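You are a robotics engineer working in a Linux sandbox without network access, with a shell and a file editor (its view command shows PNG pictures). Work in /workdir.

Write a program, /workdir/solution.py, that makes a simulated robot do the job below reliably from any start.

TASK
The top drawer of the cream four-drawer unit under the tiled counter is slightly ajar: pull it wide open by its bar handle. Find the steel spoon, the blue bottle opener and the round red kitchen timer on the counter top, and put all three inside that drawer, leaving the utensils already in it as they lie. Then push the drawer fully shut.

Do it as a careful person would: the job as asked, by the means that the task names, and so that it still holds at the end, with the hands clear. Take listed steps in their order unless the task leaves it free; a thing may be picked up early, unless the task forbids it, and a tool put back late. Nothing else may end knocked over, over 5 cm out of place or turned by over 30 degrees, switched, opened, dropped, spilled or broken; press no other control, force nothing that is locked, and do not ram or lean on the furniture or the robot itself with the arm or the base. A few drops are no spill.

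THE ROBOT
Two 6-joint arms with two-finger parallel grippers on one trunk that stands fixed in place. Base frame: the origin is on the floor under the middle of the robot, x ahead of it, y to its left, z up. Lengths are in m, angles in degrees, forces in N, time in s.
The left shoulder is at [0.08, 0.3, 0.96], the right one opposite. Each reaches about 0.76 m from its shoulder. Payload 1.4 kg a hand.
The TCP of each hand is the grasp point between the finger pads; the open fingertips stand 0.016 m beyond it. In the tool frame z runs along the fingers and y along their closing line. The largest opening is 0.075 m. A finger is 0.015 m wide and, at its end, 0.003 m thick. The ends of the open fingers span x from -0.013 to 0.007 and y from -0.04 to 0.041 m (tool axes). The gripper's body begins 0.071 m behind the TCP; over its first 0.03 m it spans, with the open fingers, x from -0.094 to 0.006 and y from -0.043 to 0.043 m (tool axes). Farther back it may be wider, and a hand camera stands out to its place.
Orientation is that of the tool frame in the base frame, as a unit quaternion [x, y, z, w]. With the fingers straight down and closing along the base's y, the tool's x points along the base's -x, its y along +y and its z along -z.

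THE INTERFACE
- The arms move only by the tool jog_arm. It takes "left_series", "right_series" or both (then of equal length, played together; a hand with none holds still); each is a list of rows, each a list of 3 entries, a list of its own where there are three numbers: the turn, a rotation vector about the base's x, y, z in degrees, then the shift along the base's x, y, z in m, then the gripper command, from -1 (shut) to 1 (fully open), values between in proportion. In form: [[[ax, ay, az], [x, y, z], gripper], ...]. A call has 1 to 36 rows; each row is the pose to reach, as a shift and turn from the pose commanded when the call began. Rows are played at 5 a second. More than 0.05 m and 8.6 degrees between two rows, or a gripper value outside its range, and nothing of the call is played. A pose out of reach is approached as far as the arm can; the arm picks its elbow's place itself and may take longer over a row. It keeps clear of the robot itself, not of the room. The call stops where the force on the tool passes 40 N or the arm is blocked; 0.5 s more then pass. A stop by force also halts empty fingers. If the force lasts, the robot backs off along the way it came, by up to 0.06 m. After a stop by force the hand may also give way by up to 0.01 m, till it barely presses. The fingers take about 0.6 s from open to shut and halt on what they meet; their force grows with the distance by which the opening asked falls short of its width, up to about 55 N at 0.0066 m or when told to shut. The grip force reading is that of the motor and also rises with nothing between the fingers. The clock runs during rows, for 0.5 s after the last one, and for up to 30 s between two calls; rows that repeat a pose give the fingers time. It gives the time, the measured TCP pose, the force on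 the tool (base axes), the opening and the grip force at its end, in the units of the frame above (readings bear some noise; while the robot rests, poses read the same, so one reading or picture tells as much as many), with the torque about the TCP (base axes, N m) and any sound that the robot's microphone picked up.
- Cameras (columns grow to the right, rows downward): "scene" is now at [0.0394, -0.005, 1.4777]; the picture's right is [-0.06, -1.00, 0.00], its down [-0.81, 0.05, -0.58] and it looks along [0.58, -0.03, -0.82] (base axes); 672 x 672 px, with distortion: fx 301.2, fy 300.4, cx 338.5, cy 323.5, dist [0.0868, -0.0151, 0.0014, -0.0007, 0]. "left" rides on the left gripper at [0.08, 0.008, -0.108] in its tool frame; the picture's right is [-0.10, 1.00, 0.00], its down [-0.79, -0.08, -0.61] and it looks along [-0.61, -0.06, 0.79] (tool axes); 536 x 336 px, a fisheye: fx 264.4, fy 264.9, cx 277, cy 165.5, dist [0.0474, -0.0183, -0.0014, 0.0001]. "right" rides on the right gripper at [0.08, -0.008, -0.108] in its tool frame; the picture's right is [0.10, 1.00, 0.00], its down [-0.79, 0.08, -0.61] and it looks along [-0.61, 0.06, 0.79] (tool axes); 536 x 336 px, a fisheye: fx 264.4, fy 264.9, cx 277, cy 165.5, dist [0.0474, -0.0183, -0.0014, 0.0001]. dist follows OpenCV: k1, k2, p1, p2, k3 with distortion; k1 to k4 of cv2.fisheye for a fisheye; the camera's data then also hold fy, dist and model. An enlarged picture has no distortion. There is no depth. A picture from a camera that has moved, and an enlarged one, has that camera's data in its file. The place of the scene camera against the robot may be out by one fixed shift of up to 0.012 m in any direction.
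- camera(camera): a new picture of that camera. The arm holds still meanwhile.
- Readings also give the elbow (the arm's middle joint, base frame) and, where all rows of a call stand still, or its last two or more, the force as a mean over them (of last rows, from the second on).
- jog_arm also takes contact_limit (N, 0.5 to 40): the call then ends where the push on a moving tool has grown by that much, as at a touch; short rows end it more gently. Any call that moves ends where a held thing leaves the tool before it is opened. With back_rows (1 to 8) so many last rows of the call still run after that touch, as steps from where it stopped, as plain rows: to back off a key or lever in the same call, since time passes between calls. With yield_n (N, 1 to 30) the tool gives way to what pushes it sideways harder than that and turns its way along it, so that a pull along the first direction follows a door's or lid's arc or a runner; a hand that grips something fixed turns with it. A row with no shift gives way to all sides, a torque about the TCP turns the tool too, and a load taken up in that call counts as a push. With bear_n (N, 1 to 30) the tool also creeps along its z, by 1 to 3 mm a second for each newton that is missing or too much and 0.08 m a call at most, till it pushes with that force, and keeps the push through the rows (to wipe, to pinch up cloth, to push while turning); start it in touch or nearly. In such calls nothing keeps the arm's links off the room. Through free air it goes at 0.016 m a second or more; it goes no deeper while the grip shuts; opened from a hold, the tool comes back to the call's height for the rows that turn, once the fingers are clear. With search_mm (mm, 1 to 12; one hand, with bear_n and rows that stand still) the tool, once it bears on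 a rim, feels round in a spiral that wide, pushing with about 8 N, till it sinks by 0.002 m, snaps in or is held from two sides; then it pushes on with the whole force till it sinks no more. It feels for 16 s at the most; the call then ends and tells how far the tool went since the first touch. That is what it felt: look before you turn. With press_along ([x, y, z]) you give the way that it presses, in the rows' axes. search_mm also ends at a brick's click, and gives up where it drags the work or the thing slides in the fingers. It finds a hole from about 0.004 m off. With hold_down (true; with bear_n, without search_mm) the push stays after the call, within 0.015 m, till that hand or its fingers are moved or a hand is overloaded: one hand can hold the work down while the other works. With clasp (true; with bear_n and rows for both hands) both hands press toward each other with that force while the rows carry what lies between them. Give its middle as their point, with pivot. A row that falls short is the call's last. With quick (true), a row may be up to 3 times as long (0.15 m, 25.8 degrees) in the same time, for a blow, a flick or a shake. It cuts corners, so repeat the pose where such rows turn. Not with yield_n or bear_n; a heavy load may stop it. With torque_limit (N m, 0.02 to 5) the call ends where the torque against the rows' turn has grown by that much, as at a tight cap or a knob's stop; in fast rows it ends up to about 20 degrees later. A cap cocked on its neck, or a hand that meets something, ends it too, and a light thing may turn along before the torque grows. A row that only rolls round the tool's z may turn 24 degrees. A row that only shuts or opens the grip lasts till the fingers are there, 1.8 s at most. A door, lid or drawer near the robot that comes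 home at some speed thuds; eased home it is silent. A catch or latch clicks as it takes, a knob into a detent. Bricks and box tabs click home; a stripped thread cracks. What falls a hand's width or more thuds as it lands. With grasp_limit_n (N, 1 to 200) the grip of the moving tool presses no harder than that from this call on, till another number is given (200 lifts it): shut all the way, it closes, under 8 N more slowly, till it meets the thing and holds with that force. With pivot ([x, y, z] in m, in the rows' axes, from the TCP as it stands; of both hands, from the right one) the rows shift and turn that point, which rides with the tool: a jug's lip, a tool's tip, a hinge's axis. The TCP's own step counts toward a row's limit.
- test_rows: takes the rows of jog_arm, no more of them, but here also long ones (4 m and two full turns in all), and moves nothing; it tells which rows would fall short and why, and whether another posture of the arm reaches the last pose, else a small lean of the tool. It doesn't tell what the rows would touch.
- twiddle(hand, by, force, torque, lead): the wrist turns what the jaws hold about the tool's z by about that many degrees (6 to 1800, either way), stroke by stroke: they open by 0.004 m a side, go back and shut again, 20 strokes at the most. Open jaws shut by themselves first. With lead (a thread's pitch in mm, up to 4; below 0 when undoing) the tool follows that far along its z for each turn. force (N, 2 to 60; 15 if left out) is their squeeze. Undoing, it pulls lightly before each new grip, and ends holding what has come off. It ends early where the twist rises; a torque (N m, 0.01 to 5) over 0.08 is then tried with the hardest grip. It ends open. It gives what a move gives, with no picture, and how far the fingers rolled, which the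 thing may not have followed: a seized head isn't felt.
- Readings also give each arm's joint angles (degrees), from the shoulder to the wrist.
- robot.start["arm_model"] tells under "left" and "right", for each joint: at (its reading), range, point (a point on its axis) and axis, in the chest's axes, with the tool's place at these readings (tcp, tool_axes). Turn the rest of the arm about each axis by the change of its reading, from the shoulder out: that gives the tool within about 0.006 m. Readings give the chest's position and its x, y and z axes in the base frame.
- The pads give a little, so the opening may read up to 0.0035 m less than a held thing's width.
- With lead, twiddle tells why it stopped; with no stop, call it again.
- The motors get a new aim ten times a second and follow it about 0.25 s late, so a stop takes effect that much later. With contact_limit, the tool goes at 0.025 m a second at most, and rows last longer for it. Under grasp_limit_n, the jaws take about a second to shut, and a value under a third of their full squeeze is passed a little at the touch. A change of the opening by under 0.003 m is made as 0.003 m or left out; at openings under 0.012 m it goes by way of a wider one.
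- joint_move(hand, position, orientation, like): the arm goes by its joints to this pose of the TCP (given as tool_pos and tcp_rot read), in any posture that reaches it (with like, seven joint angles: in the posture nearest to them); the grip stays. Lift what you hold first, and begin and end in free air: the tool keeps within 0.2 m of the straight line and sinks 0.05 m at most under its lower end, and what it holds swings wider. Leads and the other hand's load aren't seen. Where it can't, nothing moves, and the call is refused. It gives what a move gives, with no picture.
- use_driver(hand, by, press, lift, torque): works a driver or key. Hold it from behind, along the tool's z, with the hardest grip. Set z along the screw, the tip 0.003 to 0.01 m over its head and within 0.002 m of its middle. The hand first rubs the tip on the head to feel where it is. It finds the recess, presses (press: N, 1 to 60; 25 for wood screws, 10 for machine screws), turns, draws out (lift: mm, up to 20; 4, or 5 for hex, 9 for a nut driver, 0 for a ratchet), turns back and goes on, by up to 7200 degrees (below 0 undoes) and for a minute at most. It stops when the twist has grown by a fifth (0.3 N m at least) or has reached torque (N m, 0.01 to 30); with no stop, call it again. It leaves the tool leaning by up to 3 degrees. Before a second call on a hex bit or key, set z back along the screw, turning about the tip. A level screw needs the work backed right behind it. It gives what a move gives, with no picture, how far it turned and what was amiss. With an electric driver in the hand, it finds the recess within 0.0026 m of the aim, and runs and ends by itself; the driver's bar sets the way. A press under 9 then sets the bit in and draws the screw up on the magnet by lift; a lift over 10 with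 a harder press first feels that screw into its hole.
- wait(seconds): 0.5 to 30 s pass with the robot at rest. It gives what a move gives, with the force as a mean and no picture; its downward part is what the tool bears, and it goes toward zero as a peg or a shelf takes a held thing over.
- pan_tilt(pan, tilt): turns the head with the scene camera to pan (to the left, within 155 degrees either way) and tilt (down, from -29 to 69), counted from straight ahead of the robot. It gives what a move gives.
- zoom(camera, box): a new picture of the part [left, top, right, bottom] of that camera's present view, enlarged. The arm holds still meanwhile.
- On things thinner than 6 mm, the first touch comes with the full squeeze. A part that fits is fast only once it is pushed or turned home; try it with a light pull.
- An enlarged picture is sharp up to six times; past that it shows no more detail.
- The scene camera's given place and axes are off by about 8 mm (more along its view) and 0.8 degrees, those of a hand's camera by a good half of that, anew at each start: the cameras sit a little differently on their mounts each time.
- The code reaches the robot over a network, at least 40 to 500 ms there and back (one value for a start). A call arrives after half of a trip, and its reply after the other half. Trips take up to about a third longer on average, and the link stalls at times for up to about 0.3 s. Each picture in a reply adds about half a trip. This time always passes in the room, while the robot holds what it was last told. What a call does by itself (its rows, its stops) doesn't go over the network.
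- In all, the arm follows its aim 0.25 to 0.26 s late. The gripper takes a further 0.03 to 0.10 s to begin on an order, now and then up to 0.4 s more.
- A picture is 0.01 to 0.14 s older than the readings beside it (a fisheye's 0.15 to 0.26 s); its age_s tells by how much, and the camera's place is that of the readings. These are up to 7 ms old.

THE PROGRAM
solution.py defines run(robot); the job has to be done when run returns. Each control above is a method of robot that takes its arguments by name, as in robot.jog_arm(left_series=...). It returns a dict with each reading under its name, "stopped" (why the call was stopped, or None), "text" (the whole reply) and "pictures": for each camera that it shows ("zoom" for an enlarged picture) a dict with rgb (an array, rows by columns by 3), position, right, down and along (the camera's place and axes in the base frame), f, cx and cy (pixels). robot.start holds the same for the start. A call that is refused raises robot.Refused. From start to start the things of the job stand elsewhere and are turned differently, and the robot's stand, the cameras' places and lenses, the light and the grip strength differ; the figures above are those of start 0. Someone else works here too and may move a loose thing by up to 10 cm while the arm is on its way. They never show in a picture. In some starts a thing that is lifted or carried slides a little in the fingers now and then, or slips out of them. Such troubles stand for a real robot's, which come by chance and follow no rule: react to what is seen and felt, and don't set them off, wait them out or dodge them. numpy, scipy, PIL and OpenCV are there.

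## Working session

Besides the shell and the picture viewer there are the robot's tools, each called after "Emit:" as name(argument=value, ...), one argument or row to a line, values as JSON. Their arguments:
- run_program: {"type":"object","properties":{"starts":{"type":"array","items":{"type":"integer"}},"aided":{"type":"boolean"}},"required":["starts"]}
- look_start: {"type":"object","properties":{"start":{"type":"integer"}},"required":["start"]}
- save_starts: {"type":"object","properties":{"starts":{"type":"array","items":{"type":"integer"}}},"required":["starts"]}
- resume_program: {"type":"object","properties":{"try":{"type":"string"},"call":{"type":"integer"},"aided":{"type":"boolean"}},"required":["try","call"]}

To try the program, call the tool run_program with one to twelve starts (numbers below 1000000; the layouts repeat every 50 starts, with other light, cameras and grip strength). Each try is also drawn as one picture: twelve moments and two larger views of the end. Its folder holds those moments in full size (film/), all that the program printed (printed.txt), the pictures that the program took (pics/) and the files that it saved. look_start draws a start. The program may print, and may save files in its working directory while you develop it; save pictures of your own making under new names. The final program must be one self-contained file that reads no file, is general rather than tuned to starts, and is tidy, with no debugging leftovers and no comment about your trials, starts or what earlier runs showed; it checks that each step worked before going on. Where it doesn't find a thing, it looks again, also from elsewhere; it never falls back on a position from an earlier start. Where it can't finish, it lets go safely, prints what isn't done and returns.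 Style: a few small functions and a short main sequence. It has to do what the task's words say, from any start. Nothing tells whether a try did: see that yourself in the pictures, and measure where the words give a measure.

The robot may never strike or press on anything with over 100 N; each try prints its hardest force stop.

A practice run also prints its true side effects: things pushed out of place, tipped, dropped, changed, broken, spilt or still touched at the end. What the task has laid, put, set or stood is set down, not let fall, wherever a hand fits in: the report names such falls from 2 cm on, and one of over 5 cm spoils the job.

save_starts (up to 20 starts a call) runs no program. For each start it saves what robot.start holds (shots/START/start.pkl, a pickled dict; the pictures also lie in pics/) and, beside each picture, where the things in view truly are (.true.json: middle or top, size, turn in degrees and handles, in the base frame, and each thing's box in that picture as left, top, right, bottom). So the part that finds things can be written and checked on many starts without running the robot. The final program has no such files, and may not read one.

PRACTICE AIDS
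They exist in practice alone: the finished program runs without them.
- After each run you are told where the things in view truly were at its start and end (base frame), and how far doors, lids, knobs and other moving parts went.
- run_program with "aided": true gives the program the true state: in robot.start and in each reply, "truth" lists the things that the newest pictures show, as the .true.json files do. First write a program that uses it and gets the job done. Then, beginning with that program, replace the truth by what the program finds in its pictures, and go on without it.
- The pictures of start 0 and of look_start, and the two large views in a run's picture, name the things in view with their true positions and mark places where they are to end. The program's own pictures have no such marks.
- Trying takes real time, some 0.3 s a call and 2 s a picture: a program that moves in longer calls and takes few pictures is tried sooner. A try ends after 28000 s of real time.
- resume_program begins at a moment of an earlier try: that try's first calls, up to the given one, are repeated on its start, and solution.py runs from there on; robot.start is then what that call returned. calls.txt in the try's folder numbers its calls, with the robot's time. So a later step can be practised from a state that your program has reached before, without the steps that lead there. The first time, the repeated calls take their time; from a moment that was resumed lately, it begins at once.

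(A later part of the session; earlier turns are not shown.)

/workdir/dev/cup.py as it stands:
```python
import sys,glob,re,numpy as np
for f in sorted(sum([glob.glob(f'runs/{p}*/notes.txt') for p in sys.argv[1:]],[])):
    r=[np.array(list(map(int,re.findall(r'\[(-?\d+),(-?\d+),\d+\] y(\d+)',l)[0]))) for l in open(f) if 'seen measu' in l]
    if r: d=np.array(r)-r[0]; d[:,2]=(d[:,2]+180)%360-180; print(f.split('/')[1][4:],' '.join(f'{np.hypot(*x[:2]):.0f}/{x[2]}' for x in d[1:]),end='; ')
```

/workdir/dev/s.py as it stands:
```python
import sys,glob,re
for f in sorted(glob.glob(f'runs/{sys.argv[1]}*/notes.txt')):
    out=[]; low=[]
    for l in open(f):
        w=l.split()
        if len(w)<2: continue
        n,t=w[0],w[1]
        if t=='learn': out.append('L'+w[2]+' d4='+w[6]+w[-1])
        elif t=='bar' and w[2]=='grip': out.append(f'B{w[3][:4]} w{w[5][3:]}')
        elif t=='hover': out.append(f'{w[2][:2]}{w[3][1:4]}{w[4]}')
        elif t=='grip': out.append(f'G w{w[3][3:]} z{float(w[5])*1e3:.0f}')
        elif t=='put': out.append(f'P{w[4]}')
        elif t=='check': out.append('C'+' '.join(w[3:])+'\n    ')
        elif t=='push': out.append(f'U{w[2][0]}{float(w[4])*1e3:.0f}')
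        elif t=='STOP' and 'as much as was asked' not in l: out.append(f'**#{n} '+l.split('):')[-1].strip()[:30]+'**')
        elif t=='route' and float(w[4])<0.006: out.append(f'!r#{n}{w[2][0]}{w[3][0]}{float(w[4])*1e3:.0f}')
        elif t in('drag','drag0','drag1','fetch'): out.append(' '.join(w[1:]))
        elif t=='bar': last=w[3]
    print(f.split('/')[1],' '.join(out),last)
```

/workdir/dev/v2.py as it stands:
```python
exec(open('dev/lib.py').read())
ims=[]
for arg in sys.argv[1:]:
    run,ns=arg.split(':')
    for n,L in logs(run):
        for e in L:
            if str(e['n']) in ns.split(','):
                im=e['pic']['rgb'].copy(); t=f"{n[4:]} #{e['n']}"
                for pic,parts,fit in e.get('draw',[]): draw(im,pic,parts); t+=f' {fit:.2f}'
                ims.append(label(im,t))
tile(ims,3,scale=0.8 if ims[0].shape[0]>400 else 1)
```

Emit:
run_program(
  starts=[81,100,101,102,103,104,105,106,107,108],
)

```text
start 81: the program ran to its end; ended at 320 s after 200 calls; force stops 0; side effects: none; picture: runs/037_start81/film.png
truly, at the start (base frame, m): top drawer middle [0.86, -0.097, 0.772], slid to 0.05 (shut 0.0, open 0.475); bottle opener middle [0.569, -0.289, 0.912], turned 152.0 degrees; steel spoon middle [0.54, -0.379, 0.908], turned -48.0 degrees; kitchen timer middle [0.609, -0.118, 0.917], turned -149.0 degrees; dial middle [0.609, -0.118, 0.948], turned to 0.0 degrees (shut 0.0, open 355.0); hand towel middle [0.52, 0.588, 1.116], its own corners [[0.406, 0.678, 0.989], [0.609, 0.481, 0.992], [0.626, 0.504, 0.995], [0.43, 0.696, 0.999]], 7% lying open; left cupboard door middle [0.38, -0.367, 0.506], turned to 0.0 degrees (shut 0.0, open 108.0); blender lid middle [0.499, -0.64, 0.922], turned -135.0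 degrees
truly, at the end (base frame, m): top drawer middle [0.896, -0.132, 0.772], slid to -0.0 (shut 0.0, open 0.475); hand towel middle [0.52, 0.588, 1.116], its own corners [[0.406, 0.678, 0.989], [0.609, 0.481, 0.992], [0.626, 0.504, 0.995], [0.43, 0.696, 0.999]], 7% lying open; blender lid middle [0.499, -0.64, 0.922], turned -135.0 degrees
truly, parts that move: top drawer slides from 0 (shut) to 475 (open) mm: 50 at the start, 0 to 475 on the way, -0 at the end; dial turns from 0 (shut) to 355 (open) degrees: 0 at the start, 0 to 0.5 on the way, 0.5 at the end; left cupboard door turns from 0 (shut) to 108 (open) degrees: 0 at the start, 0 to 0 on the way, 0 at the end; second drawer slides from 0 (shut) to 475 (open) mm: 0 at the start, 0 to 0 on the way, 0 at the end; kitchen scale tare button slides from 0 (shut) to 2 (open) mm: -0 at the start, -0 to -0 on the way, -0 at the end; third drawer slides from 0 (shut) to 475 (open) mm: 0 at the start, 0 to 0 on the way, 0 at the end
Looking again, as the timer is not in the fingers.

start 100: the program ran to its end; ended at 334 s after 156 calls; force stops 0; side effects: none; picture: runs/037_start100/film.png
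truly, at the start (base frame, m): top drawer middle [0.86, -0.097, 0.772], slid to 0.05 (shut 0.0, open 0.475); bottle opener middle [0.69, -0.284, 0.912], turned -129.0 degrees; steel spoon middle [0.462, -0.368, 0.908], turned 135.0 degrees; kitchen timer middle [0.543, -0.201, 0.917], turned -128.0 degrees; dial middle [0.543, -0.201, 0.948], turned to 0.0 degrees (shut 0.0, open 355.0); hand towel middle [0.52, 0.588, 1.116], its own corners [[0.406, 0.678, 0.989], [0.609, 0.481, 0.992], [0.626, 0.504, 0.995], [0.43, 0.696, 0.999]], 7% lying open; left cupboard door middle [0.38, -0.367, 0.506], turned to 0.0 degrees (shut 0.0, open 108.0); blender lid middle [0.499, -0.64, 0.922], turned -135.0 degrees
truly, at the end (base frame, m): top drawer middle [0.896, -0.132, 0.772], slid to 0.0 (shut 0.0, open 0.475); hand towel middle [0.52, 0.588, 1.116], its own corners [[0.406, 0.678, 0.989], [0.609, 0.481, 0.992], [0.626, 0.504, 0.995], [0.43, 0.696, 0.999]], 7% lying open; blender lid middle [0.499, -0.64, 0.922], turned -135.0 degrees
truly, parts that move: top drawer slides from 0 (shut) to 475 (open) mm: 50 at the start, 0 to 464.5 on the way, 0 at the end; dial turns from 0 (shut) to 355 (open) degrees: 0 at the start, 0 to 0 on the way, 0 at the end; left cupboard door turns from 0 (shut) to 108 (open) degrees: 0 at the start, 0 to 0 on the way, 0 at the end; second drawer slides from 0 (shut) to 475 (open) mm: 0 at the start, 0 to 0 on the way, 0 at the end; kitchen scale tare button slides from 0 (shut) to 2 (open) mm: -0 at the start, -0 to -0 on the way, -0 at the end; third drawer slides from 0 (shut) to 475 (open) mm: 0 at the start, 0 to 0 on the way, 0 at the end

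start 101: the program ran to its end; ended at 296 s after 163 calls; force stops 0; side effects: none; picture: runs/037_start101/film.png
truly, at the start (base frame, m): top drawer middle [0.86, -0.097, 0.772], slid to 0.05 (shut 0.0, open 0.475); bottle opener middle [0.58, -0.209, 0.912], turned -15.0 degrees; steel spoon middle [0.476, -0.378, 0.908], turned 121.0 degrees; kitchen timer middle [0.679, -0.17, 0.917], turned -135.0 degrees; hand towel middle [0.52, 0.588, 1.116], its own corners [[0.406, 0.678, 0.989], [0.609, 0.481, 0.992], [0.626, 0.504, 0.995], [0.43, 0.696, 0.999]], 7% lying open; dial middle [0.679, -0.17, 0.948], turned to 0.0 degrees (shut 0.0, open 355.0); left cupboard door middle [0.38, -0.367, 0.506], turned to 0.0 degrees (shut 0.0, open 108.0); blender lid middle [0.499, -0.64, 0.922], turned -135.0 degrees
truly, at the end (base frame, m): top drawer middle [0.896, -0.132, 0.772], slid to 0.0 (shut 0.0, open 0.475); hand towel middle [0.52, 0.588, 1.116], its own corners [[0.406, 0.678, 0.989], [0.609, 0.481, 0.992], [0.626, 0.504, 0.995], [0.43, 0.696, 0.999]], 7% lying open; blender lid middle [0.499, -0.64, 0.922], turned -135.0 degrees
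truly, parts that move: top drawer slides from 0 (shut) to 475 (open) mm: 50 at the start, 0 to 457.3 on the way, 0 at the end; dial turns from 0 (shut) to 355 (open) degrees: 0 at the start, 0 to 0.1 on the way, 0.1 at the end; left cupboard door turns from 0 (shut) to 108 (open) degrees: 0 at the start, 0 to 0 on the way, 0 at the end; second drawer slides from 0 (shut) to 475 (open) mm: 0 at the start, 0 to 0 on the way, 0 at the end; kitchen scale tare button slides from 0 (shut) to 2 (open) mm: -0 at the start, -0 to -0 on the way, -0 at the end; third drawer slides from 0 (shut) to 475 (open) mm: 0 at the start, 0 to 0 on the way, 0 at the end

start 102: the program ran to its end; ended at 405 s after 196 calls; force stops 0; side effects: none; picture: runs/037_start102/film.png
truly, at the start (base frame, m): top drawer middle [0.827, 0.19, 0.772], slid to 0.05 (shut 0.0, open 0.475); bottle opener middle [0.741, -0.109, 0.912], turned -19.0 degrees; steel spoon middle [0.712, -0.27, 0.908], turned -176.0 degrees; kitchen timer middle [0.684, 0.006, 0.917], turned -35.0 degrees; dish cloth middle [0.765, 0.306, 0.906], its own corners [[0.646, 0.343, 0.903], [0.648, 0.339, 0.91], [0.865, 0.371, 0.909], [0.864, 0.376, 0.903]], 53% lying open; hand towel middle [0.102, 0.434, 1.116], its own corners [[-0.042, 0.416, 0.989], [0.241, 0.421, 0.992], [0.237, 0.449, 0.995], [-0.038, 0.446, 0.999]], 7% lying open; dial middle [0.684, 0.006, 0.948], turned to 0.0 degrees (shut 0.0, open 355.0)
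truly, at the end (base frame, m): top drawer middle [0.877, 0.19, 0.772], slid to 0.0 (shut 0.0, open 0.475); kitchen timer middle [0.792, 0.133, 0.771], turned 6.0 degrees; hand towel middle [0.102, 0.434, 1.116], its own corners [[-0.042, 0.416, 0.989], [0.241, 0.421, 0.992], [0.237, 0.449, 0.995], [-0.038, 0.446, 0.999]], 7% lying open
truly, parts that move: top drawer slides from 0 (shut) to 475 (open) mm: 50 at the start, 0 to 393.2 on the way, 0 at the end; dial turns from 0 (shut) to 355 (open) degrees: 0 at the start, 0 to 0.2 on the way, 0.2 at the end; second drawer slides from 0 (shut) to 475 (open) mm: 0 at the start, 0 to 0 on the way, 0 at the end; kitchen scale tare button slides from 0 (shut) to 2 (open) mm: -0 at the start, -0 to -0 on the way, -0 at the end; third drawer slides from 0 (shut) to 475 (open) mm: 0 at the start, 0 to 0 on the way, 0 at the end; left cupboard door turns from 0 (shut) to 108 (open) degrees: 0 at the start, 0 to 0 on the way, 0 at the end

start 103: the program ran to its end; ended at 363 s after 201 calls; force stops 2, the hardest at 40 N; side effects: none; picture: runs/037_start103/film.png
truly, at the start (base frame, m): top drawer middle [0.896, -0.132, 0.772], slid to 0.05 (shut 0.0, open 0.475); bottle opener middle [0.607, -0.235, 0.912], turned -74.0 degrees; steel spoon middle [0.581, -0.433, 0.908], turned 60.0 degrees; kitchen timer middle [0.698, -0.327, 0.917], turned -47.0 degrees; hand towel middle [0.556, 0.553, 1.116], its own corners [[0.441, 0.642, 0.989], [0.645, 0.446, 0.992], [0.662, 0.468, 0.995], [0.465, 0.661, 0.999]], 7% lying open; dial middle [0.698, -0.327, 0.948], turned to 0.0 degrees (shut 0.0, open 355.0); left cupboard door middle [0.416, -0.403, 0.506], turned to 0.0 degrees (shut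 0.0, open 108.0); blender lid middle [0.534, -0.675, 0.922], turned -135.0 degrees
truly, at the end (base frame, m): top drawer middle [0.931, -0.167, 0.772], slid to 0.0 (shut 0.0, open 0.475); hand towel middle [0.556, 0.553, 1.116], its own corners [[0.441, 0.642, 0.989], [0.645, 0.446, 0.992], [0.662, 0.468, 0.995], [0.465, 0.661, 0.999]], 7% lying open
truly, parts that move: top drawer slides from 0 (shut) to 475 (open) mm: 50 at the start, 0 to 459.3 on the way, 0 at the end; dial turns from 0 (shut) to 355 (open) degrees: 0 at the start, 0 to 0.3 on the way, 0.3 at the end; left cupboard door turns from 0 (shut) to 108 (open) degrees: 0 at the start, 0 to 0 on the way, 0 at the end; second drawer slides from 0 (shut) to 475 (open) mm: 0 at the start, 0 to 0 on the way, 0 at the end; kitchen scale tare button slides from 0 (shut) to 2 (open) mm: -0 at the start, -0 to -0 on the way, -0 at the end; third drawer slides from 0 (shut) to 475 (open) mm: 0 at the start, 0 to 0 on the way, 0 at the end
Looking again, as the timer is no longer where it was seen.

start 104: the program ran to its end; ended at 320 s after 192 calls; force stops 0; side effects: none; picture: runs/037_start104/film.png
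truly, at the start (base frame, m): top drawer middle [0.86, -0.097, 0.772], slid to 0.05 (shut 0.0, open 0.475); bottle opener middle [0.668, -0.275, 0.912], turned 132.0 degrees; steel spoon middle [0.464, -0.426, 0.908], turned 91.0 degrees; kitchen timer middle [0.615, -0.13, 0.917], turned 79.0 degrees; dial middle [0.615, -0.13, 0.948], turned to 0.0 degrees (shut 0.0, open 355.0); hand towel middle [0.52, 0.588, 1.116], its own corners [[0.406, 0.678, 0.989], [0.609, 0.481, 0.992], [0.626, 0.504, 0.995], [0.43, 0.696, 0.999]], 7% lying open; left cupboard door middle [0.38, -0.367, 0.506], turned to 0.0 degrees (shut 0.0, open 108.0); blender lid middle [0.499, -0.64, 0.922], turned -135.0 degrees
truly, at the end (base frame, m): top drawer middle [0.896, -0.132, 0.772], slid to 0.0 (shut 0.0, open 0.475); hand towel middle [0.52, 0.588, 1.116], its own corners [[0.406, 0.678, 0.989], [0.609, 0.481, 0.992], [0.626, 0.504, 0.995], [0.43, 0.696, 0.999]], 7% lying open; blender lid middle [0.499, -0.64, 0.922], turned -135.0 degrees
truly, parts that move: top drawer slides from 0 (shut) to 475 (open) mm: 50 at the start, 0 to 453.6 on the way, 0 at the end; dial turns from 0 (shut) to 355 (open) degrees: 0 at the start, 0 to 0 on the way, 0 at the end; left cupboard door turns from 0 (shut) to 108 (open) degrees: 0 at the start, 0 to 0 on the way, 0 at the end; second drawer slides from 0 (shut) to 475 (open) mm: 0 at the start, 0 to 0 on the way, 0 at the end; kitchen scale tare button slides from 0 (shut) to 2 (open) mm: -0 at the start, -0 to -0 on the way, -0 at the end; third drawer slides from 0 (shut) to 475 (open) mm: 0 at the start, 0 to 0 on the way, 0 at the end
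Looking again, as the bottle opener is not in the fingers.

start 105: the program ran to its end; ended at 396 s after 246 calls; force stops 0; side effects: none; picture: runs/037_start105/film.png
truly, at the start (base frame, m): top drawer middle [0.86, -0.097, 0.772], slid to 0.05 (shut 0.0, open 0.475); bottle opener middle [0.636, -0.25, 0.912], turned 136.0 degrees; steel spoon middle [0.575, -0.375, 0.908], turned -106.0 degrees; kitchen timer middle [0.643, -0.143, 0.917], turned 2.0 degrees; dial middle [0.643, -0.143, 0.948], turned to 0.0 degrees (shut 0.0, open 355.0); hand towel middle [0.52, 0.588, 1.116], its own corners [[0.406, 0.678, 0.989], [0.609, 0.481, 0.992], [0.626, 0.504, 0.995], [0.43, 0.696, 0.999]], 7% lying open; left cupboard door middle [0.38, -0.367, 0.506], turned to 0.0 degrees (shut 0.0, open 108.0); blender lid middle [0.499, -0.64, 0.922], turned -135.0 degrees
truly, at the end (base frame, m): top drawer middle [0.896, -0.132, 0.772], slid to 0.0 (shut 0.0, open 0.475); hand towel middle [0.52, 0.588, 1.116], its own corners [[0.406, 0.678, 0.989], [0.609, 0.481, 0.992], [0.626, 0.504, 0.995], [0.43, 0.696, 0.999]], 7% lying open; blender lid middle [0.499, -0.64, 0.922], turned -135.0 degrees
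truly, parts that move: top drawer slides from 0 (shut) to 475 (open) mm: 50 at the start, 0 to 455 on the way, 0 at the end; dial turns from 0 (shut) to 355 (open) degrees: 0 at the start, 0 to 0.4 on the way, 0.4 at the end; left cupboard door turns from 0 (shut) to 108 (open) degrees: 0 at the start, 0 to 0 on the way, 0 at the end; second drawer slides from 0 (shut) to 475 (open) mm: 0 at the start, 0 to 0 on the way, 0 at the end; kitchen scale tare button slides from 0 (shut) to 2 (open) mm: -0 at the start, -0 to -0 on the way, -0 at the end; third drawer slides from 0 (shut) to 475 (open) mm: 0 at the start, 0 to 0 on the way, 0 at the end
Looking again, as the spoon is not in the fingers.
Not done: set the spoon down in the drawer.

start 106: the program ran to its end; ended at 299 s after 181 calls; force stops 0; side effects: none; picture: runs/037_start106/film.png
truly, at the start (base frame, m): top drawer middle [0.896, -0.132, 0.772], slid to 0.05 (shut 0.0, open 0.475); bottle opener middle [0.678, -0.319, 0.912], turned 0.0 degrees; steel spoon middle [0.544, -0.387, 0.908], turned -54.0 degrees; kitchen timer middle [0.58, -0.238, 0.917], turned -28.0 degrees; dial middle [0.58, -0.238, 0.948], turned to 0.0 degrees (shut 0.0, open 355.0); hand towel middle [0.556, 0.553, 1.116], its own corners [[0.441, 0.642, 0.989], [0.645, 0.446, 0.992], [0.662, 0.468, 0.995], [0.465, 0.661, 0.999]], 7% lying open; left cupboard door middle [0.416, -0.403, 0.506], turned to 0.0 degrees (shut 0.0, open 108.0); blender lid middle [0.534, -0.675, 0.922], turned -135.0 degrees
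truly, at the end (base frame, m): top drawer middle [0.931, -0.167, 0.772], slid to 0.0 (shut 0.0, open 0.475); hand towel middle [0.556, 0.553, 1.116], its own corners [[0.441, 0.642, 0.989], [0.645, 0.446, 0.992], [0.662, 0.468, 0.995], [0.465, 0.661, 0.999]], 7% lying open
truly, parts that move: top drawer slides from 0 (shut) to 475 (open) mm: 50 at the start, 0 to 453.4 on the way, 0 at the end; dial turns from 0 (shut) to 355 (open) degrees: 0 at the start, 0 to 0 on the way, 0 at the end; left cupboard door turns from 0 (shut) to 108 (open) degrees: 0 at the start, 0 to 0 on the way, 0 at the end; second drawer slides from 0 (shut) to 475 (open) mm: 0 at the start, 0 to 0 on the way, 0 at the end; kitchen scale tare button slides from 0 (shut) to 2 (open) mm: -0 at the start, -0 to -0 on the way, -0 at the end; third drawer slides from 0 (shut) to 475 (open) mm: 0 at the start, 0 to 0 on the way, 0 at the end

start 107: the program ran to its end; ended at 288 s after 166 calls; force stops 0; side effects: none; picture: runs/037_start107/film.png
truly, at the start (base frame, m): top drawer middle [0.79, -0.167, 0.772], slid to 0.05 (shut 0.0, open 0.475); bottle opener middle [0.576, -0.367, 0.912], turned 178.0 degrees; steel spoon middle [0.431, -0.503, 0.908], turned 112.0 degrees; kitchen timer middle [0.49, -0.278, 0.917], turned -119.0 degrees; hand towel middle [0.45, 0.518, 1.116], its own corners [[0.335, 0.607, 0.989], [0.539, 0.411, 0.992], [0.556, 0.433, 0.995], [0.359, 0.625, 0.999]], 7% lying open; left cupboard door middle [0.31, -0.438, 0.506], turned to 0.0 degrees (shut 0.0, open 108.0); piece of avocado middle [0.662, -0.499, 0.917], turned 165.0 degrees; piece of avocado middle [0.691, -0.461, 0.915], turned -115.0 degrees
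truly, at the end (base frame, m): top drawer middle [0.825, -0.203, 0.772], slid to 0.0 (shut 0.0, open 0.475); hand towel middle [0.45, 0.518, 1.116], its own corners [[0.335, 0.607, 0.989], [0.539, 0.411, 0.992], [0.556, 0.433, 0.995], [0.359, 0.625, 0.999]], 7% lying open; blender lid middle [0.428, -0.711, 0.922], turned -135.0 degrees
truly, parts that move: top drawer slides from 0 (shut) to 475 (open) mm: 50 at the start, 0 to 435.3 on the way, 0 at the end; left cupboard door turns from 0 (shut) to 108 (open) degrees: 0 at the start, 0 to 0 on the way, 0 at the end; dial turns from 0 (shut) to 355 (open) degrees: 0 at the start, 0 to 0 on the way, 0 at the end; second drawer slides from 0 (shut) to 475 (open) mm: 0 at the start, 0 to 0 on the way, 0 at the end; kitchen scale tare button slides from 0 (shut) to 2 (open) mm: -0 at the start, -0 to -0 on the way, -0 at the end; third drawer slides from 0 (shut) to 475 (open) mm: 0 at the start, 0 to 0 on the way, 0 at the end

start 108: the program ran to its end; ended at 296 s after 160 calls; force stops 0; side effects: none; picture: runs/037_start108/film.png
truly, at the start (base frame, m): top drawer middle [0.79, -0.167, 0.772], slid to 0.05 (shut 0.0, open 0.475); bottle opener middle [0.616, -0.316, 0.912], turned -61.0 degrees; steel spoon middle [0.508, -0.445, 0.908], turned -133.0 degrees; kitchen timer middle [0.496, -0.258, 0.917], turned -122.0 degrees; dial middle [0.496, -0.258, 0.948], turned to 0.0 degrees (shut 0.0, open 355.0); hand towel middle [0.45, 0.518, 1.116], its own corners [[0.335, 0.607, 0.989], [0.539, 0.411, 0.992], [0.556, 0.433, 0.995], [0.359, 0.625, 0.999]], 7% lying open; measuring cup middle [0.702, -0.306, 0.78], turned -45.0 degrees; left cupboard door middle [0.31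, -0.438, 0.506], turned to 0.0 degrees (shut 0.0, open 108.0); piece of avocado middle [0.662, -0.499, 0.917], turned 165.0 degrees; piece of avocado middle [0.691, -0.461, 0.915], turned -115.0 degrees
truly, at the end (base frame, m): top drawer middle [0.825, -0.203, 0.772], slid to 0.0 (shut 0.0, open 0.475); hand towel middle [0.45, 0.518, 1.116], its own corners [[0.335, 0.607, 0.989], [0.539, 0.411, 0.992], [0.556, 0.433, 0.995], [0.359, 0.625, 0.999]], 7% lying open; blender lid middle [0.428, -0.711, 0.922], turned -135.0 degrees
truly, parts that move: top drawer slides from 0 (shut) to 475 (open) mm: 50 at the start, 0 to 435.4 on the way, 0 at the end; dial turns from 0 (shut) to 355 (open) degrees: 0 at the start, 0 to 0.3 on the way, 0.3 at the end; left cupboard door turns from 0 (shut) to 108 (open) degrees: 0 at the start, 0 to 0 on the way, 0 at the end; second drawer slides from 0 (shut) to 475 (open) mm: 0 at the start, 0 to 0 on the way, 0 at the end; kitchen scale tare button slides from 0 (shut) to 2 (open) mm: -0 at the start, -0 to -0 on the way, -0 at the end; third drawer slides from 0 (shut) to 475 (open) mm: 0 at the start, 0 to 0 on the way, 0 at the end
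```

```bash
cd /workdir && python dev/s.py 037; python dev/cup.py 037
```

```text
037_start100 B0.25 w11 L5 d4=0.9,[0,1,3,1,1] sp.52[1,2,-1] sp.46[1,-1,0] G w07 z-1 P[6,4,0] C[404,-171] [4,8] 0
     bo.17[-1,2,0] bo.14[-1,1,0] G w18 z-4 !r#90rb-11 P[-1,1,10] C[124,-83] [-4,7] -2
     ti.53[3,0,-3] ti.48[0,2,1] G w61 z-1 ti.42[-7,2,7] P[2,2,13] C[148,-195] [0,10] -25
     B0.15 w12 Ul-14 Ul-14 [9,-5,789]
037_start101 B0.23 w12 L4 d4=4.9,[3,1,2,2] sp.54[-2,6,0] sp.60[-1,-2,0] G w08 z-3 P[3,5,2] C[116,-155] [-1,2] 0
     bo.44[-3,-2,1] bo.39[-3,2,1] G w18 z-5 P[8,5,-4] C[404,-163] [4,5] -2
     ti.47[3,-2,0] ti.40[-2,3,3] G w61 z-0 !r#122rt4 ti.33[-12,2,10] P[3,4,5] C[164,-83] [6,-2] -55
     B0.24 w12 Ul-7 Ul-7 [11,2,789]
037_start102 B0.29 w10 L3 d4=-1.1,[0,1,0] sp.37[13,2,-7] sp.41[-4,4,3] G w07 z0 !r#55rs-4 P[1,8,12] C[116,-83] [1,8] 0
     bo.30[3,6,1] bo.18[0,-3,-1] G w18 z-3 !r#86rb-9 P[4,5,18] P[1,6,63] !r#97rb3 P[3,8,11] C[116,85] [-1,5] -4
     fetch timer [66,0] [7,5,24] 0.024 ([708,-293,900] y20) ti.24[-4,-5,9] ti.15[0,0,-2] G w60 z0 !r#124rt4 ti.05[-12,1,3] P[0,0,16] ti.58[2,0,4] ti.49[-2,0,2] G w60 z-1 !r#159rt1 ti.31[-8,1,-1] P[3,6,0] C[164,-59] [0,2] -60
     B0.15 w10 Ur-7 Ur-7 [12,0,789]
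037_start103 B0.21 w12 L5 d4=5.4,[1,1,2,1,3] sp.66[-4,-4,1] sp.63[1,0,0] G w07 z-4 P[8,3,-4] C[364,-195] [5,3] 4
     bo.37[5,4,0] bo.40[0,-1,0] G w19 z-4 P[2,4,2] C[156,-195] [-4,-1] -4
     ti.07[-30,10,8] fetch timer [72,0] [9,0,60] 0.001 ([581,-273,900] y295) ti.27[-5,0,14] ti.22[0,1,2] **#130 the force on the tool passed i** **#131 the force on the tool passed i** G w58 z8 ti.12[-5,2,14] P[2,0,0] ti.54[-2,-7,3] ti.52[2,0,-1] G w61 z-5 ti.45[-11,1,3] P[1,2,-3] C[156,-91] [0,-5] -65
     B0.20 w12 Ur-16 Ur-15 [6,3,789]
037_start104 B0.27 w10 L6 d4=1.7,[4,2,4,4,0,2] sp.74[3,3,0] sp.66[2,-1,0] G w07 z-1 P[3,2,18] P[2,4,13] C[132,-147] [0,14] 3
     bo.32[0,-1,0] bo.30[1,-1,-1] G w18 z-3 !r#102rb-10 **#103 the held thing left the tool; ** bo.32[-4,0,1] bo.32[1,-1,-1] G w19 z-3 !r#128rb-3 P[2,3,5] C[164,-171] [5,4] 0
     ti.59[5,-3,-3] ti.47[-3,0,4] G w61 z4 ti.52[0,0,7] P[4,4,7] C[372,-211] [1,8] -44
     B0.30 w10 Ul-25 Ul-25 [8,1,789]
037_start105 B0.18 w11 L5 d4=2.8,[1,1,0,2,1] sp.56[9,-5,-2] sp.61[-1,1,1] G w07 z-4 P[3,1,-1] bo.22[1,1,-1] bo.12[7,0,-4] G w17 z0 !r#118rb-8 P[6,8,2] C[116,-75] [-3,16] 0
     ti.60[0,2,3] ti.48[1,0,-1] G w61 z-0 ti.41[-8,2,6] P[3,3,2] C[148,-187] [-1,5] -24
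     B0.15 w11 Ul-21 Ul-21 [16,6,789]
037_start106 B0.19 w11 L5 d4=0.7,[1,1,1,1,1] sp.58[2,3,-1] sp.59[9,0,-3] G w09 z-0 P[1,-3,19] P[5,6,0] C[140,-147] [1,19] 0
     bo.23[3,0,-1] bo.19[6,-1,-3] G w21 z-2 !r#104rb-10 P[8,4,-4] C[404,-163] [1,20] -6
     ti.57[0,-3,0] ti.57[-2,0,3] G w61 z1 ti.47[-5,2,9] P[1,2,-1] C[148,-211] [-4,-1] -45
     B0.14 w11 Ur-9 Ur-9 [6,1,789]
037_start107 B0.18 w11 L6 d4=-2.1,[3,1,3,4,2,2] sp.45[-6,5,1] sp.34[-2,-2,0] G w08 z1 P[1,2,1] C[116,-131] [0,-7] 3
     bo.29[-5,0,2] bo.26[2,-2,0] G w19 z-2 P[4,7,-1] C[172,-107] [-5,-1] 0
     ti.51[0,1,0] ti.48[1,-1,0] G w61 z-1 ti.43[-6,1,2] P[1,1,-2] C[348,-211] [0,2] -55
     B0.19 w11 Ul-12 Ul-12 [16,1,789]
037_start108 B0.24 w11 L6 d4=1.0,[2,3,3,3,2,1] sp.54[-7,-5,2] sp.61[-1,0,0] G w07 z-5 P[1,4,3] C[164,-123] [3,7] -6
     bo.41[11,3,-2] bo.34[1,1,0] G w19 z-6 !r#91rb-2 P[1,3,2] C[116,-107] [7,12] -3
     ti.60[-4,-6,2] ti.61[1,1,-1] G w61 z1 ti.47[-6,1,8] P[2,1,0] C[348,-211] [0,-2] -55
     B0.20 w11 Ul-8 Ul-8 [11,3,789]
037_start81 B0.17 w11 L5 d4=2.5,[3,1,1,4,1] sp.55[9,-1,-2] sp.49[1,0,0] G w09 z-2 P[3,2,-3] C[372,-203] [13,11] -2
     bo.26[1,-3,0] bo.20[5,-2,-2] G w18 z-3 !r#94rb-6 P[2,4,2] C[124,-75] [-6,19] -2
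     ti.53[7,-2,-3] ti.52[-2,1,3] G w61 z-2 **#128 the held thing left the tool; ** ti.39[-2,-9,3] ti.32[0,-2,-1] G w59 z1 ti.48[1,1,1] P[1,4,0] C[148,-195] [-11,2] -45
     B0.18 w12 Ul-27 Ul-8 Ul-7 [18,9,789]
start100 0/0 0/0 0/0; start101 0/0 0/0 0/0; start102 0/0 1/0 1/0 1/0; start103 0/0 0/0 0/0 0/0 0/0; start104 0/0 0/0 0/0 0/0; start105 0/0 6/0 6/0 6/0; start106 1/0 2/0 2/0; start107 0/0 1/0 0/0; start108 0/0 0/0 0/0; start81 0/0 0/0 0/0 3/0; 
```

```bash
cd /workdir && awk '$1>55 && $1<118' runs/037_start105/notes.txt | grep -v "hand " | cut -c1-150; python dev/v2.py 037_start105:$(awk '$1>40 && $1<100 && /seen measu/{printf $1","}' runs/037_start105/notes.txt)$(awk '$1>140 && /seen measu/{printf $1","}' runs/037_start105/notes.txt)
```

```text
58 touch -0.003 [3,0,4]
59 grip spoon 0.007 [1,4,6] -0.004
60 route right spoon 0.015
69 touch -0.014 [1,0,2]
70 touch -0.011 [0,1,4]
71 touch -0.000 [5,4,4]
71 put spoon 0.002 [3,1,-1] ([525,-33,754] y324)
76 seen timer 0.560 ([666,-146,900] y0)
76 seen bottl 0.365 ([661,-257,900] y135)
76 seen spoon 0.257 ([519,-635,900] y18)
77 seen spoon 0.181 ([1,0,1] y310)
80 seen spoon 0.320 ([473,-543,900] y318)
81 seen spoon 0.233 ([749,-423,900] y16)
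84 seen spoon 0.283 ([504,-616,900] y124)
85 seen spoon 0.294 ([957,-234,900] y51)
86 seen measu 0.649 ([479,84,754] y315)
86 seen spoon 0.337 ([567,-73,754] y314)
89 seen spoon 0.347 ([489,-534,900] y156)
92 seen spoon 0.213 ([677,-438,900] y102)
95 seen spoon 0.361 ([770,-330,900] y174)
98 seen spoon 0.304 ([889,-55,900] y318)
101 seen spoon 0.370 ([913,-58,900] y316)
102 packing timer t40 l0 c27 ([386,122,754] y34) bottl t45 l10 c17 ([450,229,754] y234)
106 hover bottl 0.224 [1,1,-1]
110 hover bottl 0.127 [7,0,-4]
112 touch -0.009 [6,3,4]
113 touch -0.001 [4,2,7]
116 touch -0.000 [2,2,6]
117 grip bottl 0.017 [-1,2,1] 0.000
```

View /workdir/pics/mont.png

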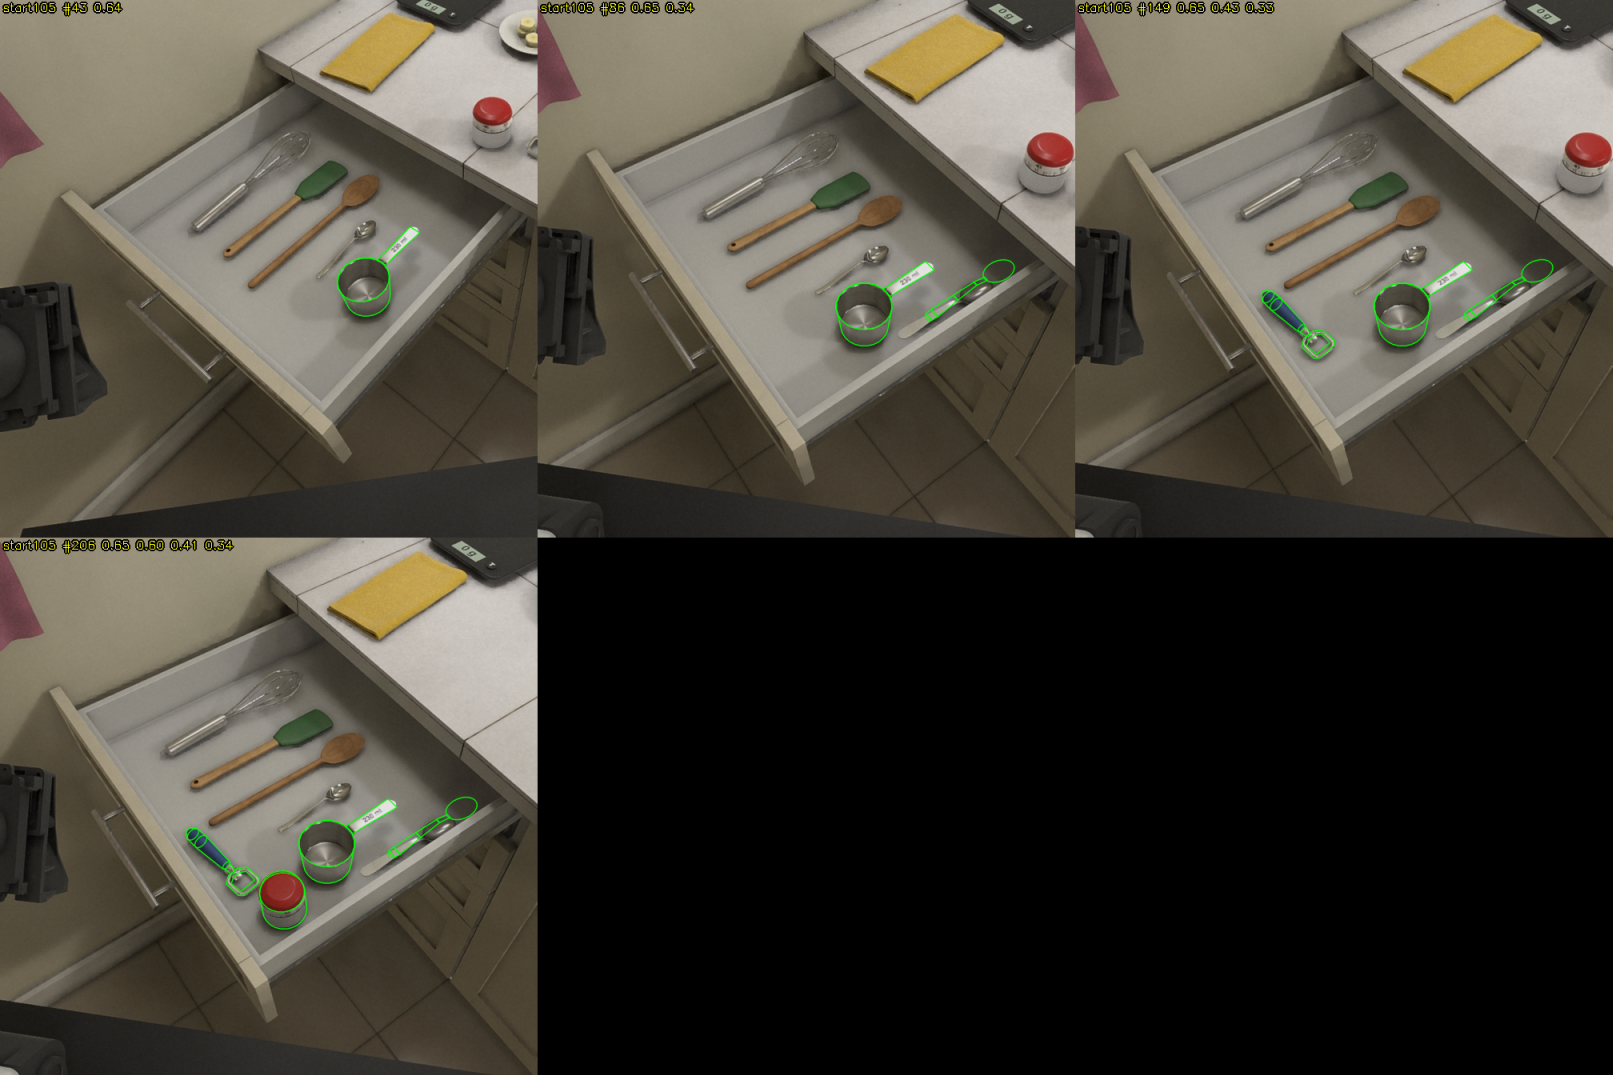

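```bash
cd /workdir && python - <<'EOF'
import glob,re
for f in sorted(glob.glob('runs/03[237]*/notes.txt')):
    L=[l.split() for l in open(f)]
    for i,w in enumerate(L):
        if len(w)>4 and w[1]=='put':
            z=int(w[4].strip('[]').split(',')[2])
            if z>8:
                j=i-1
                while L[j][1]=='touch': j-=1
                k=i+1
                print(f.split('/')[1],w[0],w[2],w[4],w[5],' '.join(x[2][:6]+x[3] for x in L[j+1:i]),'|',' '.join(L[k][1:4]))
EOF
awk '$1>124 && $1<140' runs/037_start103/notes.txt | cut -c1-250
```

```text
032_start68 102 bottl [-1,0,9] ([363,168,754] -0.007[1,0,2] | touch -0.007 [-2,-2,3]
032_start69 101 bottl [2,2,13] ([425,96,754] -0.007[0,-1,2] | touch -0.010 [0,0,3]
032_start69 133 timer [1,1,13] ([505,174,754] -0.005[-900,-700,-400] | touch -0.009 [-4,-4,2]
032_start76 59 spoon [1,2,14] ([414,173,754] -0.005[-9,-11,2] | touch -0.002 [-3,-4,4]
032_start76 127 timer [-1,0,59] ([471,275,754] 0.000[-1,0,7] | route right timer
032_start76 174 timer [6,4,15] ([521,32,754] -0.004[4,3,1] | touch -0.003 [2,1,2]
033_start80 142 timer [3,3,18] ([408,166,754] -0.005[-1,-1,1] | route right timer
033_start80 155 timer [1,2,12] ([430,189,754] -0.008[900,300,800] | touch -0.013 [-1,-3,2]
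033_start82 100 bottl [11,9,9] ([419,31,754] -0.012[-2,0,2] -0.004[-1,-1,3] | touch -0.003 [0,0,4]
033_start86 105 bottl [1,0,12] ([503,128,754] -0.007[-3,-1,2] | touch -0.009 [-1,0,3]
037_start100 95 bottl [-1,1,10] ([422,236,754] -0.007[-4,-4,2] | touch 0.000 [-2,-3,4]
037_start100 128 timer [2,2,13] ([360,139,754] -0.006[-100,400,-400] | touch -0.009 [0,0,2]
037_start102 61 spoon [1,8,12] ([365,104,754] -0.010[-4,-5,4] -0.003[-2,-2,4] | touch -0.009 [-2,-2,4]
037_start102 90 bottl [4,5,18] ([413,24,754] -0.008[-4,-2,4] | route right bottl
037_start102 96 bottl [1,6,63] ([445,0,754] 0.001[-1,-7,11] | route right bottl
037_start102 104 bottl [3,8,11] ([365,272,754] -0.010[0,0,2] -0.003[-4,-5,3] | touch -0.002 [-2,-5,6]
037_start102 136 timer [0,0,16] ([708,-293,900] -0.006[1,-1,0] | touch -0.016 [3,0,0]
037_start104 71 spoon [3,2,18] ([505,-39,754] -0.006[-100,100,800] | route right spoon
037_start104 77 spoon [2,4,13] ([389,161,754] -0.004[0,-1,3] | touch -0.004 [-3,-3,4]
037_start106 68 spoon [1,-3,19] ([405,78,754] -0.001[2,-3,3] | route right spoon
128 hand right 0.314 [-6,2,-3]
128 hover timer 0.221 [0,1,2]
128 fetch2 0.734
130 STOP jog_arm stopped in row 2 (right hand): the force on the tool passed its limit at 40 N (the reading
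131 STOP jog_arm stopped in row 1 (right hand): the force on the tool passed its limit at 40 N (the reading
131 grip timer 0.058 [-7,-3,-4] 0.008
132 route right timer 0.019
136 hover timer 0.125 [-5,2,14]
136 route right timer 0.031
```

```bash
cd /workdir; ls; ls dev; cat build.sh; cat dev/ed.py; wc -l dev/*.py
```

```text
build.sh
dev
mont.py
pics
runs
shots
solution.py
start0
tab.py
tab2.py
tab3.py
a_core.py
b_cam.py
c_plan.py
cup.py
d_arm.py
e_job.py
ed.py
exp1.py
exp10.py
exp11.py
exp12.py
exp13.py
exp14.py
exp2.py
exp3.py
exp4.py
exp5.py
exp6.py
exp7.py
exp8.py
exp9.py
g3.py
g4.py
g5.py
geo1.py
geo2.py
kin.py
lib.py
obs.pkl
off1.py
old
res.py
s.py
show.py
t1.py
t10.py
t11.py
t12.py
t13.py
t14.py
t15.py
t16.py
t17.py
t18.py
t19.py
t2.py
t20.py
t21.py
t22.py
t23.py
t24.py
t25.py
t26.py
t27.py
t28.py
t29.py
t3.py
t4.py
t5.py
t6.py
t7.py
t8.py
t9.py
truth.py
v.py
v2.py
z_dbg.py
#!/bin/bash
cd /workdir
if [ "$1" = final ]; then cat dev/a_core.py dev/b_cam.py dev/c_plan.py dev/d_arm.py dev/e_job.py | grep -v '# dbg$' > solution.py
else cat dev/a_core.py dev/b_cam.py dev/c_plan.py dev/d_arm.py dev/e_job.py dev/z_dbg.py > solution.py; fi
python -c "import ast;ast.parse(open('solution.py').read())"; wc -l solution.py
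def sub(f,a,b):
    s=open(f).read(); assert s.count(a)==1,(f,a,s.count(a)); open(f,'w').write(s.replace(a,b))
def redef(f,name,new):
    import re
    s=open(f).read(); m=re.search(r'^def '+name+r'\(.*?(?=^\S|\Z)',s,re.S|re.M) if False else None
    L=s.split('\n'); i=[n for n,l in enumerate(L) if l.startswith('def '+name+'(')]; assert len(i)==1,name; i=i[0]
    j=i+1
    while j<len(L) and (not L[j] or L[j][0]==' '): j+=1
    while not L[j-1]: j-=1
    L[i:j]=new.strip('\n').split('\n'); open(f,'w').write('\n'.join(L))
A,B,C,D,E=('dev/a_core.py','dev/b_cam.py','dev/c_plan.py','dev/d_arm.py','dev/e_job.py')
   320 dev/a_core.py
   191 dev/b_cam.py
   237 dev/c_plan.py
     4 dev/cup.py
   152 dev/d_arm.py
   411 dev/e_job.py
    11 dev/ed.py
    28 dev/exp1.py
    10 dev/exp10.py
     7 dev/exp11.py
    12 dev/exp12.py
     8 dev/exp13.py
     7 dev/exp14.py
    33 dev/exp2.py
    10 dev/exp3.py
    92 dev/exp4.py
    72 dev/exp5.py
    94 dev/exp6.py
    29 dev/exp7.py
    22 dev/exp8.py
    15 dev/exp9.py
    11 dev/g3.py
    19 dev/g4.py
     6 dev/g5.py
    21 dev/geo1.py
    11 dev/geo2.py
    75 dev/kin.py
    29 dev/lib.py
    28 dev/off1.py
    15 dev/res.py
    19 dev/s.py
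    23 dev/show.py
    18 dev/t1.py
    34 dev/t10.py
    17 dev/t11.py
    12 dev/t12.py
    21 dev/t13.py
    28 dev/t14.py
    35 dev/t15.py
    32 dev/t16.py
    10 dev/t17.py
    15 dev/t18.py
     9 dev/t19.py
    35 dev/t2.py
    14 dev/t20.py
    16 dev/t21.py
     6 dev/t22.py
    14 dev/t23.py
     7 dev/t24.py
    11 dev/t25.py
    13 dev/t26.py
    22 dev/t27.py
    15 dev/t28.py
     7 dev/t29.py
    20 dev/t3.py
    31 dev/t4.py
    14 dev/t5.py
     7 dev/t6.py
    20 dev/t7.py
    12 dev/t8.py
     8 dev/t9.py
    17 dev/truth.py
    10 dev/v.py
    11 dev/v2.py
    44 dev/z_dbg.py
  2607 total
```

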